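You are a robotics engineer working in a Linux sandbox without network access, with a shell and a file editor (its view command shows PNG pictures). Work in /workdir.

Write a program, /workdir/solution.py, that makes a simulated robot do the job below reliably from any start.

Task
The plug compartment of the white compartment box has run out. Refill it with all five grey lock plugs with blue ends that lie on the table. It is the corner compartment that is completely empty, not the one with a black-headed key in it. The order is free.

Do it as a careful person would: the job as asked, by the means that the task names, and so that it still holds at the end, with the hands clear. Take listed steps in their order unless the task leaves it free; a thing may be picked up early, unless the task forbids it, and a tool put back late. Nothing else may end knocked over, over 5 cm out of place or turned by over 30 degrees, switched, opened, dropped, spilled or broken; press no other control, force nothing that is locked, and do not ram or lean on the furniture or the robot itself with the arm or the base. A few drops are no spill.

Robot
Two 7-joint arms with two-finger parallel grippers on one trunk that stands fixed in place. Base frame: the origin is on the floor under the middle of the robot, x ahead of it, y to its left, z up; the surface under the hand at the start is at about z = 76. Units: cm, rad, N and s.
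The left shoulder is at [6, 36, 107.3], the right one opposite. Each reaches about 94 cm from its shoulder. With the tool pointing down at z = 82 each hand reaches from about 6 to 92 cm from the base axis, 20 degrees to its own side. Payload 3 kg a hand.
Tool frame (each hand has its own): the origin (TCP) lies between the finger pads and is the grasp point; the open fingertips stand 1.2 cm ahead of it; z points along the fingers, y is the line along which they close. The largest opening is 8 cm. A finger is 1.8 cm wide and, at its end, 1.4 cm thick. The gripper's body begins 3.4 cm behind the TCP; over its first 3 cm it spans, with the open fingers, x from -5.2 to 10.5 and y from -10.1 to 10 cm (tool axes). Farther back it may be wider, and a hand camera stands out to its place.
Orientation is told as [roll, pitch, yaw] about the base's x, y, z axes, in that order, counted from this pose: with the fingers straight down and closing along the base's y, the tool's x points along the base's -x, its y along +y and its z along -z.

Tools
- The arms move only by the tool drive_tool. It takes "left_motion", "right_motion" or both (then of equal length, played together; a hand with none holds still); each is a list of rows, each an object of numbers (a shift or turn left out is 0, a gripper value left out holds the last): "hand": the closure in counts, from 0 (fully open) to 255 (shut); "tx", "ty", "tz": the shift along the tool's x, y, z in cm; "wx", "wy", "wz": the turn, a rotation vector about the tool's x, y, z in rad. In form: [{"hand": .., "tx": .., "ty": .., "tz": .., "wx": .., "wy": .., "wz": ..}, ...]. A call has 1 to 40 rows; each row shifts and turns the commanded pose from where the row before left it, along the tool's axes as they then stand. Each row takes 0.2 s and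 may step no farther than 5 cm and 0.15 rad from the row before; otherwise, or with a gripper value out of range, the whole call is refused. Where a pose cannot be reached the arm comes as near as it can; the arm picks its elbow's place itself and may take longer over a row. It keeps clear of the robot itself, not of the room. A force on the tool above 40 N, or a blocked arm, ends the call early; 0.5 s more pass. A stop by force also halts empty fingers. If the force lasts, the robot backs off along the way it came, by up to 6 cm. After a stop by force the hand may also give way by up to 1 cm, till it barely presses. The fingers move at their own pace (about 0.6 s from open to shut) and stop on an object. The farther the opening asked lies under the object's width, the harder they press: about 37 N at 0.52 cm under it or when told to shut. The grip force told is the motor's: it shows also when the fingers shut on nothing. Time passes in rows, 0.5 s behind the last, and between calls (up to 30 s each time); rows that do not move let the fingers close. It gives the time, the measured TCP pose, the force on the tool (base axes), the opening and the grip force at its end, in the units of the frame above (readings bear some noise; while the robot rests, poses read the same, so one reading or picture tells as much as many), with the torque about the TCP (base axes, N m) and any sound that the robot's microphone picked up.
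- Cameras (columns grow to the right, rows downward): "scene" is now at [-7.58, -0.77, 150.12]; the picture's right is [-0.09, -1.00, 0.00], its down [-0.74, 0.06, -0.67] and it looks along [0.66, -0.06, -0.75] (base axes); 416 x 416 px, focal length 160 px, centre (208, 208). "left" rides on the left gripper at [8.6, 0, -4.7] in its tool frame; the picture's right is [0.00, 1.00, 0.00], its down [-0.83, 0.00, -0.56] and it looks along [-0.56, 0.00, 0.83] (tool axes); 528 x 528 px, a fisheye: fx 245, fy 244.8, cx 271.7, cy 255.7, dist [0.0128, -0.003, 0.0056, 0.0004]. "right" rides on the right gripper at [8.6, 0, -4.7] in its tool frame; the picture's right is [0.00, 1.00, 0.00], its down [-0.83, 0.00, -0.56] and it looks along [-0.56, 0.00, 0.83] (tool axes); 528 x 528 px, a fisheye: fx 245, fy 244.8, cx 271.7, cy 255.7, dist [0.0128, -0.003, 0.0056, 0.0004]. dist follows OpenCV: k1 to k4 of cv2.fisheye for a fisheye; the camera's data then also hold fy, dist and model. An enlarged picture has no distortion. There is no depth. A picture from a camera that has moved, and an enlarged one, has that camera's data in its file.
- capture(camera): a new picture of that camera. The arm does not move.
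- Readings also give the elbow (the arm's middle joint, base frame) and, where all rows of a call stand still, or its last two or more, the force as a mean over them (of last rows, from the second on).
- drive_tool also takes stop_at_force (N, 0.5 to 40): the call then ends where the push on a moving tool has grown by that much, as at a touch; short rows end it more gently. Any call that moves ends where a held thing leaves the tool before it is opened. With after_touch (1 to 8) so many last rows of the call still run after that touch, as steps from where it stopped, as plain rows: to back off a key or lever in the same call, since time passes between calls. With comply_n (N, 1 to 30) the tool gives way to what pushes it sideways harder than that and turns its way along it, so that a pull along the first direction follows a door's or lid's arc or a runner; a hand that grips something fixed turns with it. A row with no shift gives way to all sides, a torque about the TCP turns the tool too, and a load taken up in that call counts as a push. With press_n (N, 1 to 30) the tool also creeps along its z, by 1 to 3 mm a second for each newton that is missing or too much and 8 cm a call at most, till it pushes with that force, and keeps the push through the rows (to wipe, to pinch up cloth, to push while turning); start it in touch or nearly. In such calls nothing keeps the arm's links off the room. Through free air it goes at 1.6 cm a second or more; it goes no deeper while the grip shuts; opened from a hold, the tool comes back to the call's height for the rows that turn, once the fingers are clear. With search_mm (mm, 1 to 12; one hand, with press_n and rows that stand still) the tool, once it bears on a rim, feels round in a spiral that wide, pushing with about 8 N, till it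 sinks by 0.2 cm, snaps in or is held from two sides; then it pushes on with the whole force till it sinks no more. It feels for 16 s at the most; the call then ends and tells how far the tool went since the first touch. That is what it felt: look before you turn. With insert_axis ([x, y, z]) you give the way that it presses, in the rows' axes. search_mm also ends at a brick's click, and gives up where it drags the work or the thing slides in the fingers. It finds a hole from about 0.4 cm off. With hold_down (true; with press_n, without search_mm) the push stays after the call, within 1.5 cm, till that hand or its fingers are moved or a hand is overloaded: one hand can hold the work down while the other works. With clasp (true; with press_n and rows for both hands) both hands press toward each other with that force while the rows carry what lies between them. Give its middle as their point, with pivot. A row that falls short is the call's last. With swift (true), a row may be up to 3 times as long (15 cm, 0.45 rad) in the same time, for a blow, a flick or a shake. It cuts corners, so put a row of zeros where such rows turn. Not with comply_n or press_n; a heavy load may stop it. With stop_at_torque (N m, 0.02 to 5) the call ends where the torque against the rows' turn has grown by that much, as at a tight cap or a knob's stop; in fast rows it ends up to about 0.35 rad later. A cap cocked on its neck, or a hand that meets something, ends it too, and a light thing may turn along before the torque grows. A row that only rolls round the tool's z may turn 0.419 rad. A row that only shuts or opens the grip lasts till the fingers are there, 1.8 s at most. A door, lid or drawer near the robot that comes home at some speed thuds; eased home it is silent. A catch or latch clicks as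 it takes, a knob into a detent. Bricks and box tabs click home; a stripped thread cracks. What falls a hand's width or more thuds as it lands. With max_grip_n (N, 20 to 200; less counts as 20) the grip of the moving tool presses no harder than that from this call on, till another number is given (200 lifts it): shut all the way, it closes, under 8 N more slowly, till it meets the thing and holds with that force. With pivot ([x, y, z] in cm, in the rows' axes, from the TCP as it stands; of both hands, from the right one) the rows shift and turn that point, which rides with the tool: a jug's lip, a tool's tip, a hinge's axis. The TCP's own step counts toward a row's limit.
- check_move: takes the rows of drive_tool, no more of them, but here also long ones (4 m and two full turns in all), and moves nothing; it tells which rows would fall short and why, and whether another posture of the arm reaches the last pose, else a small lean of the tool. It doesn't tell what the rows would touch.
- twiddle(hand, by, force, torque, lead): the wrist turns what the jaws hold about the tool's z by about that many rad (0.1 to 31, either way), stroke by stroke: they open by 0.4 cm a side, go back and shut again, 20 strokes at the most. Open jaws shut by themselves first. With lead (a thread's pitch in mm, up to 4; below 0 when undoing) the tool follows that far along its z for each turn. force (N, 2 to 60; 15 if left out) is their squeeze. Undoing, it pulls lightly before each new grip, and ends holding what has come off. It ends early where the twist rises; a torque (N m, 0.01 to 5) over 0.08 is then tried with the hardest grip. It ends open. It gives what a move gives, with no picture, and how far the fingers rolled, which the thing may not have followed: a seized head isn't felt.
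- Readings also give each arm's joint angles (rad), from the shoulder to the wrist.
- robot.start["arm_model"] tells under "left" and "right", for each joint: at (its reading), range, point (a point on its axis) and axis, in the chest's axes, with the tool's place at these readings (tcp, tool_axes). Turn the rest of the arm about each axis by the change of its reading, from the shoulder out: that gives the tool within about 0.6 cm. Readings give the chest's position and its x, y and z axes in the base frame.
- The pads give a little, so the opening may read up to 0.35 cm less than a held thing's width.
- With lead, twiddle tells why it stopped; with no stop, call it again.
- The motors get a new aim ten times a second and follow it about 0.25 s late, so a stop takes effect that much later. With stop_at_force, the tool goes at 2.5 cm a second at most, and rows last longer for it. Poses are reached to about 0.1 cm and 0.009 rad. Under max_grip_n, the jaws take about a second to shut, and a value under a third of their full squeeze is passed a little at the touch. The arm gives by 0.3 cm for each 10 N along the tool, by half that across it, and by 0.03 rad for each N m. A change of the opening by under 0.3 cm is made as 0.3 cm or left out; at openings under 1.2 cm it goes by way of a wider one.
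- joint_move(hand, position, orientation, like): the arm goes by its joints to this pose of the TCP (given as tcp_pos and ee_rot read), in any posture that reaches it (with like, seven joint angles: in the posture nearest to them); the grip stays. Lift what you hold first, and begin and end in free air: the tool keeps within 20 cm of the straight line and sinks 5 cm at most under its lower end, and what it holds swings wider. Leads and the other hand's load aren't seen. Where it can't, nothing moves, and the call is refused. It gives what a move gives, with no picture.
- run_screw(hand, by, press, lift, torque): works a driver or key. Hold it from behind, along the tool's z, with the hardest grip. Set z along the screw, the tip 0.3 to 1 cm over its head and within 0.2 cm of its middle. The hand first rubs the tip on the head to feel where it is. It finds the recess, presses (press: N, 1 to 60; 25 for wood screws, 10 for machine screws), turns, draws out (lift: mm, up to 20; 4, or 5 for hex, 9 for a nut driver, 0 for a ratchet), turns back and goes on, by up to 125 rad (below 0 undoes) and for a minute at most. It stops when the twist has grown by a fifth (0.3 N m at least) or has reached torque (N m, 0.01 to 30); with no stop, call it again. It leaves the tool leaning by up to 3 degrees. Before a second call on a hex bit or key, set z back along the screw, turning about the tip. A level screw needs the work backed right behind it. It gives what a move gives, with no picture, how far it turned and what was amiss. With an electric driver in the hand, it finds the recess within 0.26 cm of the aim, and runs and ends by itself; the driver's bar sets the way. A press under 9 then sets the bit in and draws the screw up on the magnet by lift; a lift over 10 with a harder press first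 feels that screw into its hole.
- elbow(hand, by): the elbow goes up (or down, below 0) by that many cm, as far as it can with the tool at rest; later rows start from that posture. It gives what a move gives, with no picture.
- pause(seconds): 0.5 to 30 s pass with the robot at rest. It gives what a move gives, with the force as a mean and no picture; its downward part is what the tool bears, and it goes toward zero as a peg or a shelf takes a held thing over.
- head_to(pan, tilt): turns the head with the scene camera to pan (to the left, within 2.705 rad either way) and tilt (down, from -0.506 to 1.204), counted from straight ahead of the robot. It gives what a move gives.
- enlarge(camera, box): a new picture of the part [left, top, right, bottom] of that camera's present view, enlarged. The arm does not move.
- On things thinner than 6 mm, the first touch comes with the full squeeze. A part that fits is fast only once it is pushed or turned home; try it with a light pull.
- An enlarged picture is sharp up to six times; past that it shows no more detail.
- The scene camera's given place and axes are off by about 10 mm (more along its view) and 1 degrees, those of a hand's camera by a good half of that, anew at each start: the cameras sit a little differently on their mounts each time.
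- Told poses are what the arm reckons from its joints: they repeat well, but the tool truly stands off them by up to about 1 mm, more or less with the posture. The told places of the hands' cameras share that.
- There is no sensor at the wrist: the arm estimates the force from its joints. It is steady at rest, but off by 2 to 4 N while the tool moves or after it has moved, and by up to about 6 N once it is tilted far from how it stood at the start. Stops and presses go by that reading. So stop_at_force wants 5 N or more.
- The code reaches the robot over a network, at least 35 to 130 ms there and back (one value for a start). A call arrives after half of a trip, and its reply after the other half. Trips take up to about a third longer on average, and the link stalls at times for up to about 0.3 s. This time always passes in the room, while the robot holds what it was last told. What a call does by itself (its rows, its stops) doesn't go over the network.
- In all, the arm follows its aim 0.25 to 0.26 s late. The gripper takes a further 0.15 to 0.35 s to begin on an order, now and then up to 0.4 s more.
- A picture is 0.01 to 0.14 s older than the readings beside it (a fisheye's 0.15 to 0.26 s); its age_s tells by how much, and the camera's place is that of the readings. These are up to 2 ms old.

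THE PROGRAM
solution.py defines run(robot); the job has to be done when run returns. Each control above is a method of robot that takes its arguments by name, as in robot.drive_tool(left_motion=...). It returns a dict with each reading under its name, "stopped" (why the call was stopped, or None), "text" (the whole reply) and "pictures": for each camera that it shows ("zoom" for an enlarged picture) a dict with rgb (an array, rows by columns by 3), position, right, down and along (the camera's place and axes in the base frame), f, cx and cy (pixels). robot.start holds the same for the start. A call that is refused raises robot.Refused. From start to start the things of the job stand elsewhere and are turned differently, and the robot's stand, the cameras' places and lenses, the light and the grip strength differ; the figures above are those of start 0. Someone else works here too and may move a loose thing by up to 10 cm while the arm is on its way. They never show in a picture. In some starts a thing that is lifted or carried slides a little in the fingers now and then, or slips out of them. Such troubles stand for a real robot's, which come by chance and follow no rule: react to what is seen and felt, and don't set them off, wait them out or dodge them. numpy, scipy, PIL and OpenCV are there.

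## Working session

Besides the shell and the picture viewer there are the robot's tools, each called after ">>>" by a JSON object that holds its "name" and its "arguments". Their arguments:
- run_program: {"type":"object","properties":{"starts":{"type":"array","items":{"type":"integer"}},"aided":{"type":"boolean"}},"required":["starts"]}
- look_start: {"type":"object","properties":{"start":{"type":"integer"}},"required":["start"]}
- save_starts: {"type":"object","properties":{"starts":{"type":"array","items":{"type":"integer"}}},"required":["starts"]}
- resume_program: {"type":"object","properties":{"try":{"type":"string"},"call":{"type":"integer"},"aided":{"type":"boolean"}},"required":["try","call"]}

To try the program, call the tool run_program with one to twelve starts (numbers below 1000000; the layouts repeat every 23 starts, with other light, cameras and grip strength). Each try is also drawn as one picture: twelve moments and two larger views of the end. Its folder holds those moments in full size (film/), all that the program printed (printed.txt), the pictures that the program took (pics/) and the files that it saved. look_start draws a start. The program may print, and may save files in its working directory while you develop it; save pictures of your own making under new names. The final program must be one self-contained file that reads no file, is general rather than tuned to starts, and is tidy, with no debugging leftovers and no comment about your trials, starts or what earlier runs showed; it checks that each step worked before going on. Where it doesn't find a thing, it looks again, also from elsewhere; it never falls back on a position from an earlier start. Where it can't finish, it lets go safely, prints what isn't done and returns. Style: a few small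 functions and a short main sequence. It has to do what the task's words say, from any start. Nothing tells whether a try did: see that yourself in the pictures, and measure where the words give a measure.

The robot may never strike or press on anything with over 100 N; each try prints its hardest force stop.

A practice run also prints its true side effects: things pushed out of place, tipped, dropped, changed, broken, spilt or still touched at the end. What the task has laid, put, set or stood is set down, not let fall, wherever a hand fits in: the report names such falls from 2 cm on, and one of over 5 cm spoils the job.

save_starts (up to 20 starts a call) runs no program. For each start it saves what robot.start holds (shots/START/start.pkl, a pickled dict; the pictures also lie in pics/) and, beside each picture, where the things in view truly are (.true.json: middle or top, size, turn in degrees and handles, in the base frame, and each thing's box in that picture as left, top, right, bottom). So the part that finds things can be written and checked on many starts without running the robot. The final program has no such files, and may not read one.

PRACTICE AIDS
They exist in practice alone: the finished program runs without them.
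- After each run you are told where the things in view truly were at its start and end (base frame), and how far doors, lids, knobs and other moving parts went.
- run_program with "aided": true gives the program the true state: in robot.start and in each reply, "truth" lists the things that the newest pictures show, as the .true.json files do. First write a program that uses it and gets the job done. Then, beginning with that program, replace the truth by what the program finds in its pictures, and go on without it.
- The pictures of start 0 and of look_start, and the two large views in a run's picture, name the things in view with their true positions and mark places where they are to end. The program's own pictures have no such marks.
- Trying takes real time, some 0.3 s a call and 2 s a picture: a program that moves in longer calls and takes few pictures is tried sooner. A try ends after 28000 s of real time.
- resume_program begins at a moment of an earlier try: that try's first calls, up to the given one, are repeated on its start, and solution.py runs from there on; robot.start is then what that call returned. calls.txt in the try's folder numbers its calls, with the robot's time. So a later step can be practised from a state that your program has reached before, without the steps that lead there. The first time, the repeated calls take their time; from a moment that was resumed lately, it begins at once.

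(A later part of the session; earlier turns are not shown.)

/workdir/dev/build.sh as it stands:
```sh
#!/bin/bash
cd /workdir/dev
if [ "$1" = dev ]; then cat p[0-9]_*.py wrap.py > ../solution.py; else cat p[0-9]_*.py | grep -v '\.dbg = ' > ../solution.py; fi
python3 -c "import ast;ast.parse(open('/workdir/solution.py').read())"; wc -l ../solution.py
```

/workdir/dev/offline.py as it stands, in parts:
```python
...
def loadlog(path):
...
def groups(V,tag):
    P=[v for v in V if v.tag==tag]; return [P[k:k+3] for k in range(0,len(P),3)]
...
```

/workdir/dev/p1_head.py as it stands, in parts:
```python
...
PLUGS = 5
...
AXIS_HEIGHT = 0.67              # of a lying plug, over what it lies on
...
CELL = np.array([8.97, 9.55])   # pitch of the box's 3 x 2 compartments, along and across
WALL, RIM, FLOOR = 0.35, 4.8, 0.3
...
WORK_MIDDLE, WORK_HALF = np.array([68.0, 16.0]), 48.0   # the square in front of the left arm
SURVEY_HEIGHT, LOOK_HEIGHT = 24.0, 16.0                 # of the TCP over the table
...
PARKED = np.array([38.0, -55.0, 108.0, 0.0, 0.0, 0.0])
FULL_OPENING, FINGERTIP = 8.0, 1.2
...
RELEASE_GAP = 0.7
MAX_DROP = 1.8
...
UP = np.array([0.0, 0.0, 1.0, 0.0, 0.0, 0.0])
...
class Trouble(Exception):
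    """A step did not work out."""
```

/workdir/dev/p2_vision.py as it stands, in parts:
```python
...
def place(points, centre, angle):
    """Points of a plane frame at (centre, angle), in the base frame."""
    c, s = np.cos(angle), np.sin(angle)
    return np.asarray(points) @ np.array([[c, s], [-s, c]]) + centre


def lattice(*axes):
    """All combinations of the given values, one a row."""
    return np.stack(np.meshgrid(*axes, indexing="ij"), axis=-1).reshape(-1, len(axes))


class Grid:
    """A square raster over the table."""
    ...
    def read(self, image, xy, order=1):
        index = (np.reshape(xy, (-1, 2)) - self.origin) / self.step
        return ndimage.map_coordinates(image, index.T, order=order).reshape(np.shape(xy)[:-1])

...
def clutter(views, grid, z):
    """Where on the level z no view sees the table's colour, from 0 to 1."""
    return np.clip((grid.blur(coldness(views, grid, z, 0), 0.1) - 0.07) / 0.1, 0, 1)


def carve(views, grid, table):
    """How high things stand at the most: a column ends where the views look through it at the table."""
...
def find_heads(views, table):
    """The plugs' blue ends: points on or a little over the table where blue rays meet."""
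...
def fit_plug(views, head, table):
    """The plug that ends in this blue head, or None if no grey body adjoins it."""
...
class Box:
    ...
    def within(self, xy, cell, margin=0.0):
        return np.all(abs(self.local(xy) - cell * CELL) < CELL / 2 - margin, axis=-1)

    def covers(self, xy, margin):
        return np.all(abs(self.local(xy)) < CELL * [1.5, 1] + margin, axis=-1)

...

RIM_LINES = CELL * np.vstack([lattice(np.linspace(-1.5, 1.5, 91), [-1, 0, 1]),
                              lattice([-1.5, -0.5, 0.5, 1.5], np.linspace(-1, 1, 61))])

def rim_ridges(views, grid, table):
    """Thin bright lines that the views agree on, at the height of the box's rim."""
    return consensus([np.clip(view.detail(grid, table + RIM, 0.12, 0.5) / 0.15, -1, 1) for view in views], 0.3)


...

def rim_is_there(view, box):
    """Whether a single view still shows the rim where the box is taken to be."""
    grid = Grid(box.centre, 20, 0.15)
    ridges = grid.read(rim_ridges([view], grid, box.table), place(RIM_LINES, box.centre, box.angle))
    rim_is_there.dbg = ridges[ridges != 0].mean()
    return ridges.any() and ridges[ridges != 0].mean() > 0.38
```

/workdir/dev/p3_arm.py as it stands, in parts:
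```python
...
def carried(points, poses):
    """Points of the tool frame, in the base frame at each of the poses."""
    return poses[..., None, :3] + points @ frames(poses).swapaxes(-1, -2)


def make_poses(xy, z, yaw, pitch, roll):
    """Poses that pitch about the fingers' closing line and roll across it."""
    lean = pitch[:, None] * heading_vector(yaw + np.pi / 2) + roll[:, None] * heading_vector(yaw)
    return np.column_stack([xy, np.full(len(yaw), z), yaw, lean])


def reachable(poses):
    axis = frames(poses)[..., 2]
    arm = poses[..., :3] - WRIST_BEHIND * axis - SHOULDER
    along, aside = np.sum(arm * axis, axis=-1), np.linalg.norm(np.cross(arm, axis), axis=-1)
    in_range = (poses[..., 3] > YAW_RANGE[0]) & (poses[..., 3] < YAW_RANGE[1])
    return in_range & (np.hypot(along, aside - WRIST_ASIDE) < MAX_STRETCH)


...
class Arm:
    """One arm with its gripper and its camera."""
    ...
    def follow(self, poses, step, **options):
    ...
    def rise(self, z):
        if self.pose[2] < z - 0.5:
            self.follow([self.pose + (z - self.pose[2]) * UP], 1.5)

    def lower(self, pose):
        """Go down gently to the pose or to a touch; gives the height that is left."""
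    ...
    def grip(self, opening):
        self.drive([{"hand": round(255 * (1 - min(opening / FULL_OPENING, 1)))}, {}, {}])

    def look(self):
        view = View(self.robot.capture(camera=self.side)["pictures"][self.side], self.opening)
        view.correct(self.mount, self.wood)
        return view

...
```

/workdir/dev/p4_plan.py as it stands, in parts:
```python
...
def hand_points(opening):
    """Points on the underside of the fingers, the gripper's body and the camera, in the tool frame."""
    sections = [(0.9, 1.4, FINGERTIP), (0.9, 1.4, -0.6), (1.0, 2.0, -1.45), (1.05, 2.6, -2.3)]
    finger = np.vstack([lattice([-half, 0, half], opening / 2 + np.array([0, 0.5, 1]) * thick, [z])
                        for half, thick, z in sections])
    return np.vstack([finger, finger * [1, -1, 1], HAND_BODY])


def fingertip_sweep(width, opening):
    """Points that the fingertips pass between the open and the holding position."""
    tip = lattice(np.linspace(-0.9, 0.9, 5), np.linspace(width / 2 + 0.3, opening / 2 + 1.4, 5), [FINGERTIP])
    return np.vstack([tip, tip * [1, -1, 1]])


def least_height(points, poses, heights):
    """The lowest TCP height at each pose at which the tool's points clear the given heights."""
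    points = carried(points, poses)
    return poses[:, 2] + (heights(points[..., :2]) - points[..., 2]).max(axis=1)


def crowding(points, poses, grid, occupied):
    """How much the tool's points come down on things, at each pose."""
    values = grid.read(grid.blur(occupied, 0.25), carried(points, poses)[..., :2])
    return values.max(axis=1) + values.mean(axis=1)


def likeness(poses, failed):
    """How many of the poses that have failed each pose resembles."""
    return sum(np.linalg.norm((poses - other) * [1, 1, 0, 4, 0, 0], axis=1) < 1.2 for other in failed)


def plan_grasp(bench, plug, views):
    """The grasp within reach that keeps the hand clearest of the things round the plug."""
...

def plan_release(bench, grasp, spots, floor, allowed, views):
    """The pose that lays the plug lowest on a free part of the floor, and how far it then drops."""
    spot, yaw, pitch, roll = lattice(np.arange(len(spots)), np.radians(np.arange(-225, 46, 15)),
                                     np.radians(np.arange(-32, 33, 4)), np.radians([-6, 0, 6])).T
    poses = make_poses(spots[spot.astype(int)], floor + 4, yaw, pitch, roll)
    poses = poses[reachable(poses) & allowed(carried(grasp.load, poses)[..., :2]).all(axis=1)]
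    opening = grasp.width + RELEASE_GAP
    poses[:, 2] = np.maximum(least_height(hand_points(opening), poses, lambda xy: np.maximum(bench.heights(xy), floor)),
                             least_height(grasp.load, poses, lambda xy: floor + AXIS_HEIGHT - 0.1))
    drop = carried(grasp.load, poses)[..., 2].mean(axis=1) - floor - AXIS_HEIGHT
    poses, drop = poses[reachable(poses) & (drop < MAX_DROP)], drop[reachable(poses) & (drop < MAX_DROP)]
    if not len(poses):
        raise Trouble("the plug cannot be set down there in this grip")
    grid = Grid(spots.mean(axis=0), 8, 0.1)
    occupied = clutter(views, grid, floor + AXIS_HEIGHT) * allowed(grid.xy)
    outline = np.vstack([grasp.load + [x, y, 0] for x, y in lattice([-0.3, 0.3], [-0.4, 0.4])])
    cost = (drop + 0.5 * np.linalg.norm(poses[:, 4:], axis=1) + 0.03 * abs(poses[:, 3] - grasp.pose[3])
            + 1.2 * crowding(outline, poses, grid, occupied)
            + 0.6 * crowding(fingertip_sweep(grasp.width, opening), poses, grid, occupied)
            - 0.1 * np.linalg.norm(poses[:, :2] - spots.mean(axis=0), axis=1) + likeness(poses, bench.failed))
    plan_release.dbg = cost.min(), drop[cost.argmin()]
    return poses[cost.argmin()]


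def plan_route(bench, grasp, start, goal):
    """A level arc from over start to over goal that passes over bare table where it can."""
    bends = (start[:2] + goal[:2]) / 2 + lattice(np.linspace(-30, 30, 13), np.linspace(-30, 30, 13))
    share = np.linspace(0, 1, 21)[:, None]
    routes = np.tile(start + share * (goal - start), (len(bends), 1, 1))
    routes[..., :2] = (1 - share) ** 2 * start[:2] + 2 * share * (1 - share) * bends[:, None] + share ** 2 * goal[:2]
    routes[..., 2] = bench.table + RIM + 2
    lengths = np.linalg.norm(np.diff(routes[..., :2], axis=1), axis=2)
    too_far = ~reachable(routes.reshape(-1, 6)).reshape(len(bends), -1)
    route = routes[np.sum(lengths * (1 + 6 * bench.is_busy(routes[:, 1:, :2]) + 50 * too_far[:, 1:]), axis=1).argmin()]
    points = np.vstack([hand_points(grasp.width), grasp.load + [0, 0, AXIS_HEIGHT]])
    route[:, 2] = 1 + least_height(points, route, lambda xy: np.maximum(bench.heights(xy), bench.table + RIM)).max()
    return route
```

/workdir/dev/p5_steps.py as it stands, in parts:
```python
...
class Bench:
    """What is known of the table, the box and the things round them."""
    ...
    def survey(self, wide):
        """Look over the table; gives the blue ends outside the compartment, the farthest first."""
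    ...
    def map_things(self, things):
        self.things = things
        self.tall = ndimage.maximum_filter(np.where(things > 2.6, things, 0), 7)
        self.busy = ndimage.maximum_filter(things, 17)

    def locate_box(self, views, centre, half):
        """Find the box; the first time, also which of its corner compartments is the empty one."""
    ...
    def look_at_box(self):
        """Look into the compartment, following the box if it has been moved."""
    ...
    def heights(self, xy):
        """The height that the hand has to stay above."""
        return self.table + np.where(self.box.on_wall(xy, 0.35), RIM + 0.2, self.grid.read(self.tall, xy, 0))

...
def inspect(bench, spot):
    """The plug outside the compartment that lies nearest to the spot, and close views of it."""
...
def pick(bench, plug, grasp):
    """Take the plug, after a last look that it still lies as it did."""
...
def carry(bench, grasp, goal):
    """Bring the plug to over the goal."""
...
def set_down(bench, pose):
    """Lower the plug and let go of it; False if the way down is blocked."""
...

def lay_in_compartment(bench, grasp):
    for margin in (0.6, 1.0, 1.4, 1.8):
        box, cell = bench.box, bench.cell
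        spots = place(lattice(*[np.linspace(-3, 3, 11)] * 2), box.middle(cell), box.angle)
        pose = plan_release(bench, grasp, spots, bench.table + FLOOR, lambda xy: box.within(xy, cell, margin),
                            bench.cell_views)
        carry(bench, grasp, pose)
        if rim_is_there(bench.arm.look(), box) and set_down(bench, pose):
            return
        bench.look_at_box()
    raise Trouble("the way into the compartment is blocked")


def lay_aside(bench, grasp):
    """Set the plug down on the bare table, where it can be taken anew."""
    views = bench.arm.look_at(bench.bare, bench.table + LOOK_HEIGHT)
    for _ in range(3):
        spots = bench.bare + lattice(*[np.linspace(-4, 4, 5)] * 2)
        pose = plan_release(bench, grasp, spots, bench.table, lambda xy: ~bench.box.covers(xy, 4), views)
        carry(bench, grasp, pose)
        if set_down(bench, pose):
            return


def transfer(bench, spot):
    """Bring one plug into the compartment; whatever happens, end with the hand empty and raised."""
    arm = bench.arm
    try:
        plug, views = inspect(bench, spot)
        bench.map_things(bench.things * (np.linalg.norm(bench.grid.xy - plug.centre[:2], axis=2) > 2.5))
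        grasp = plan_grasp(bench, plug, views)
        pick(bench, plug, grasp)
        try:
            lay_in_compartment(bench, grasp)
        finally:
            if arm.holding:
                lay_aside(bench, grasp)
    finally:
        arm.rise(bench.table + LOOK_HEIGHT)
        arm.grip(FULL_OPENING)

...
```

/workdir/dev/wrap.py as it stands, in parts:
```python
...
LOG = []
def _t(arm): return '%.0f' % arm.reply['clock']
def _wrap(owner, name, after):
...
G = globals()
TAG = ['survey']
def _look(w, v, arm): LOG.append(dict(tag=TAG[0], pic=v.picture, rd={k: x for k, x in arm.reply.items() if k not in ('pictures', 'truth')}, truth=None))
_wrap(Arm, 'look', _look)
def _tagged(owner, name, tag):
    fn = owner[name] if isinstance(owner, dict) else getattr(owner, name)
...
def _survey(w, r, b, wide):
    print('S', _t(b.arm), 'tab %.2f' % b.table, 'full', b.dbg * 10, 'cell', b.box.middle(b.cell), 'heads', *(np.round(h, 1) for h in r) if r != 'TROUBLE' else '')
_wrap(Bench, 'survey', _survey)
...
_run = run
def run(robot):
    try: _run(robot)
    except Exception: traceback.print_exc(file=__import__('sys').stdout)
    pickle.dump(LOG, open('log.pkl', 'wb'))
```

```bash
cd /workdir/dev; python3 - <<'E'
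s=open('p2_vision.py').read()
a=s.index('RIM_LINES = '); b=s.index('def rim_ridges')
s=s[:a]+'''LONG_WALLS = CELL * lattice(np.linspace(-1.5, 1.5, 91), [-1, 0, 1])
CROSS_WALLS = CELL * lattice([-1.5, -0.5, 0.5, 1.5], np.linspace(-1, 1, 61))
RIM_LINES = np.vstack([LONG_WALLS, CROSS_WALLS])


'''+s[b:]
a=s.index('def rim_is_there')
s=s[:a]+'''def box_is_there(view, box):
    """Whether a single view still shows the long walls and the cross walls where they were found."""
    grid = Grid(box.centre, 20, 0.15)
    ridges, scores = rim_ridges([view], grid, box.table), []
    for walls, sideways in ((LONG_WALLS, [0, 1]), (CROSS_WALLS, [1, 0])):
        shifted = walls + np.outer(np.linspace(-0.4, 0.4, 9), sideways)[:, None]
        shown = grid.read(ridges, place(shifted, box.centre, box.angle))
        scores.append(max(shown.sum(axis=1) / (np.count_nonzero(shown, axis=1) + 10)))
    box_is_there.dbg = min(scores)
    return min(scores) > 0.19


'''
open('p2_vision.py','w').write(s)

s=open('p4_plan.py').read()
s=s.replace('''    points = carried(points, poses)
    return poses[:, 2] + (heights(points[..., :2]) - points[..., 2]).max(axis=1)
''','''    batches = (carried(points, batch) for batch in np.array_split(poses, len(poses) // 1000 + 1))
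    return poses[:, 2] + np.concatenate([(heights(batch[..., :2]) - batch[..., 2]).max(axis=1) for batch in batches])
''')
a=s.index('def plan_release'); b=s.index('def plan_route')
s=s[:a]+'''def plan_release(bench, grasp, margin):
    """The pose that lays the plug lowest on a free part of the compartment, margin away from its walls."""
    box, middle, floor = bench.box, bench.box.middle(bench.cell), bench.table + FLOOR
    offsets = np.linspace(-2.5, 2.5, 11)
    options = lattice(offsets, offsets, box.angle % (np.pi / 2) + np.radians(np.arange(-315, 46, 15)),
                      np.radians(np.arange(-32, 33, 4)), np.radians([-6, 0, 6]))
    poses = make_poses(place(options[:, :2], middle, box.angle), floor + 4, *options[:, 2:].T)
    poses = poses[reachable(poses) & box.within(carried(grasp.load, poses)[..., :2], bench.cell, margin).all(axis=1)]
    opening = grasp.width + RELEASE_GAP
    poses[:, 2] = np.maximum(least_height(hand_points(opening), poses, lambda xy: np.maximum(bench.heights(xy), floor)),
                             least_height(grasp.load, poses, lambda xy: floor + AXIS_HEIGHT - 0.1))
    drop = carried(grasp.load, poses)[..., 2].mean(axis=1) - floor - AXIS_HEIGHT
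    usable = reachable(poses) & (drop < MAX_DROP)
    if not usable.any():
        raise Trouble("the plug cannot be set down in this grip")
    poses, grid = poses[usable], Grid(middle, 8, 0.1)
    occupied = clutter(bench.cell_views, grid, floor + AXIS_HEIGHT) * box.within(grid.xy, bench.cell, 0.8)
    outline = np.vstack([grasp.load + [x, y, 0] for x, y in lattice([-0.3, 0.3], [-0.4, 0.4])])
    cost = (drop[usable] + 0.5 * np.linalg.norm(poses[:, 4:], axis=1) + 0.03 * abs(poses[:, 3] - grasp.pose[3])
            + 1.2 * crowding(outline, poses, grid, occupied)
            + 0.6 * crowding(fingertip_sweep(grasp.width, opening), poses, grid, occupied)
            - 0.3 * np.linalg.norm(poses[:, :2] - middle, axis=1) + likeness(poses, bench.failed))
    plan_release.dbg = cost.min(), drop[usable][cost.argmin()]
    return poses[cost.argmin()]


'''+s[b:]
open('p4_plan.py','w').write(s)

s=open('p5_steps.py').read()
a=s.index('def lay_in_compartment')
s=s[:a]+'''def lay_in_compartment(bench, grasp):
    """Carry the plug to the compartment and set it down; where that fails, look at the box anew."""
    for attempt in range(4):
        pose = plan_release(bench, grasp, 0.6 + 0.4 * attempt)
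        carry(bench, grasp, pose)
        if (attempt > 0 or box_is_there(bench.arm.look(), bench.box)) and set_down(bench, pose):
            return
        bench.look_at_box()
    raise Trouble("the way into the compartment is blocked")


def lay_aside(bench, grasp):
    """Set the plug down on the bare table, where it can be taken anew."""
    arm = bench.arm
    try:
        carry(bench, grasp, np.r_[bench.bare, 0, grasp.pose[3], 0, 0])
    finally:
        if arm.holding:
            arm.lower(arm.pose + (bench.table + FINGERTIP + 0.15 - arm.pose[2]) * UP)
            arm.grip(arm.opening + RELEASE_GAP)


def transfer(bench, spot):
    """Bring one plug into the compartment; whatever happens, end with the hand empty and raised."""
    arm = bench.arm
    try:
        plug, views = inspect(bench, spot)
        bench.map_things(bench.things * (np.linalg.norm(bench.grid.xy - plug.centre[:2], axis=2) > 2.5))
        grasp = plan_grasp(bench, plug, views)
        pick(bench, plug, grasp)
        try:
            lay_in_compartment(bench, grasp)
        finally:
            if arm.holding:
                lay_aside(bench, grasp)
    finally:
        arm.rise(bench.table + LOOK_HEIGHT)
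        arm.grip(FULL_OPENING)


def run(robot):
    Arm(robot, "right").follow([PARKED], 3.5)
    bench, laid, loose, idle = Bench(Arm(robot, "left")), 0, [], 0
    while idle < 3:
        idle += 1
        try:
            loose = bench.survey(idle > 1)
        except Trouble as trouble:
            print("Looking again:", trouble)
            continue
        if not loose and laid >= PLUGS:
            break
        for spot in loose:
            try:
                transfer(bench, spot)
                laid, idle = laid + 1, 0
                bench.look_at_box()
            except Trouble as trouble:
                print("Will try again:", trouble)
    print(f"{laid} of {PLUGS} plugs are laid in the compartment; {len(loose)} seen outside it.")
'''
open('p5_steps.py','w').write(s)

s=open('wrap.py').read()
s=s.replace('rim_is_there','box_is_there')
s=s.replace("def _t(arm): return '%.0f' % arm.reply['clock']","T0 = time.time()\ndef _t(arm): return '%.0f/%.0f' % (arm.reply['clock'], time.time() - T0)\nclass Cap(BaseException): pass")
s=s.replace("def _look(w, v, arm): LOG","def _look(w, v, arm):\n    if arm.reply['clock'] > 750 or time.time() - T0 > 2400: raise Cap\n    LOG")
s=s.replace("    try: _run(robot)\n","    try: _run(robot)\n    except Cap: print('CAP')\n")
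s=s.replace("'full', b.dbg * 10,","'box%.2f' % G['find_box'].dbg, 'full', b.dbg * 10,")
s=s.replace("print('S', _t(b.arm),","print('S', _t(b.arm), b.arm.mount[:3],")
open('wrap.py','w').write(s)
E
cat > t1.py <<'E'
from offline import *
import sys,resource
def bench_of(V,Sv):
    b=Bench(None); b.table=76.0; b.locate_box(Sv,WORK_MIDDLE,WORK_HALF)
    b.map_things(carve(Sv,b.grid,76.0)*~b.box.covers(b.grid.xy,3))
    return b
for f in sys.argv[1:]:
    V,Sv=loadlog(f); t=time.time(); b=bench_of(V,Sv); print(f,b.box.middle(b.cell),b.dbg*10,'t%.1f'%(time.time()-t))
    B=groups(V,'box'); O=[v for v in V if v.tag=='overbox']
    for k,vs in enumerate(groups(V,'plug')):
        mid=np.mean([v.rd['left_tcp_pos'] for v in vs],axis=0)
        ps=[p for p in (fit_plug(vs,h,76.0) for h in find_heads(vs,76.0) if not b.box.within(h[:2],b.cell)) if p]
        if not ps: print('none',mid); continue
        p=min(ps,key=lambda p:np.linalg.norm(p.centre-mid))
        b.map_things(b.things*(np.linalg.norm(b.grid.xy-p.centre[:2],axis=2)>2.5))
        t=time.time()
        try: g=plan_grasp(b,p,vs)
        except Trouble as e: print(p,e); continue
        t1=time.time()
        print(p.centre,'%.0f'%np.degrees(p.heading),g.pose,g.opening,np.array(plan_grasp.dbg))
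        b.cell_views=B[min(k,len(B)-1)]
        t2=time.time()
        try: q=plan_release(b,g,0.6)
        except Trouble as e: print(e); continue
        t3=time.time(); r=plan_route(b,g,g.pose,q)
        print('   rel',q[:2]-b.box.middle(b.cell),q[2:],np.array(plan_release.dbg),'route',r[10,:3],'t %.1f %.1f %.1f'%(t1-t,t3-t2,time.time()-t3),k<len(O) and box_is_there(O[k],b.box))
print(resource.getrusage(0).ru_maxrss/1e3)
E
python3 t1.py ../runs/007_start5/log.pkl; ./build.sh dev
```

```text
../runs/007_start5/log.pkl [81.52  9.96] [0.77 1.1  0.14 0.99] t2.4
[92.16 35.25 76.67] 76 [91.81 35.27 77.61 -3.21 -0.03 -0.42] 4.7 [ inf  inf  inf  inf  inf 3.92 3.43 3.71 4.   3.11]
   rel [-0.06  2.5 ] [78.7  -1.55  0.    0.  ] [0.11 0.73] route [86.64 26.36 83.71] t 1.3 2.2 0.0 True
[54.24 21.67 76.67] 161 [54.24 21.67 77.35 -3.48 -0.    0.  ] 2.7 [0.02 0.32 0.26 0.27 0.61 0.63 0.61 0.91 0.91 0.92]
   rel [ 1.05 -1.98] [78.42 -1.55 -0.07 -0.11] [0.6  0.78] route [70.9  22.33 83.39] t 1.3 2.4 0.0 True
[59.35  9.56 76.67] 341 [59.35  9.56 77.35 -3.48 -0.    0.  ] 2.7 [0.02 0.32 0.26 0.27 0.61 0.82 0.74 1.04 1.03 1.13]
   rel [-2.52  0.94] [78.42 -2.86  0.08  0.1 ] [0.9  0.78] route [64.17 25.23 83.45] t 1.3 2.4 0.0 True
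[56.98 -7.5  76.67] 126 [56.98 -7.5  77.51 -1.2  -0.2  -0.08] 2.7 [0.53 0.83 0.96 0.49 1.28 0.76 0.6  0.9  0.9  0.91]
   rel [-2.52  0.94] [78.42 -2.86  0.08  0.1 ] [0.83 0.62] route [70.48 16.7  83.76] t 1.5 2.5 0.0 True
[62.48 -5.62 76.67] 328 [62.48 -5.62 77.6  -3.69 -0.    0.  ] 2.7 [0.15 0.45 0.37 0.71 0.61 0.78 1.01 1.03 1.03 1.56]
   rel [-0.55  1.99] [77.8  -1.81  0.   -0.  ] [ 1.49 -0.1 ] route [59.23 18.16 83.6 ] t 1.4 2.5 0.0 True
574.772
870 ../solution.py
```

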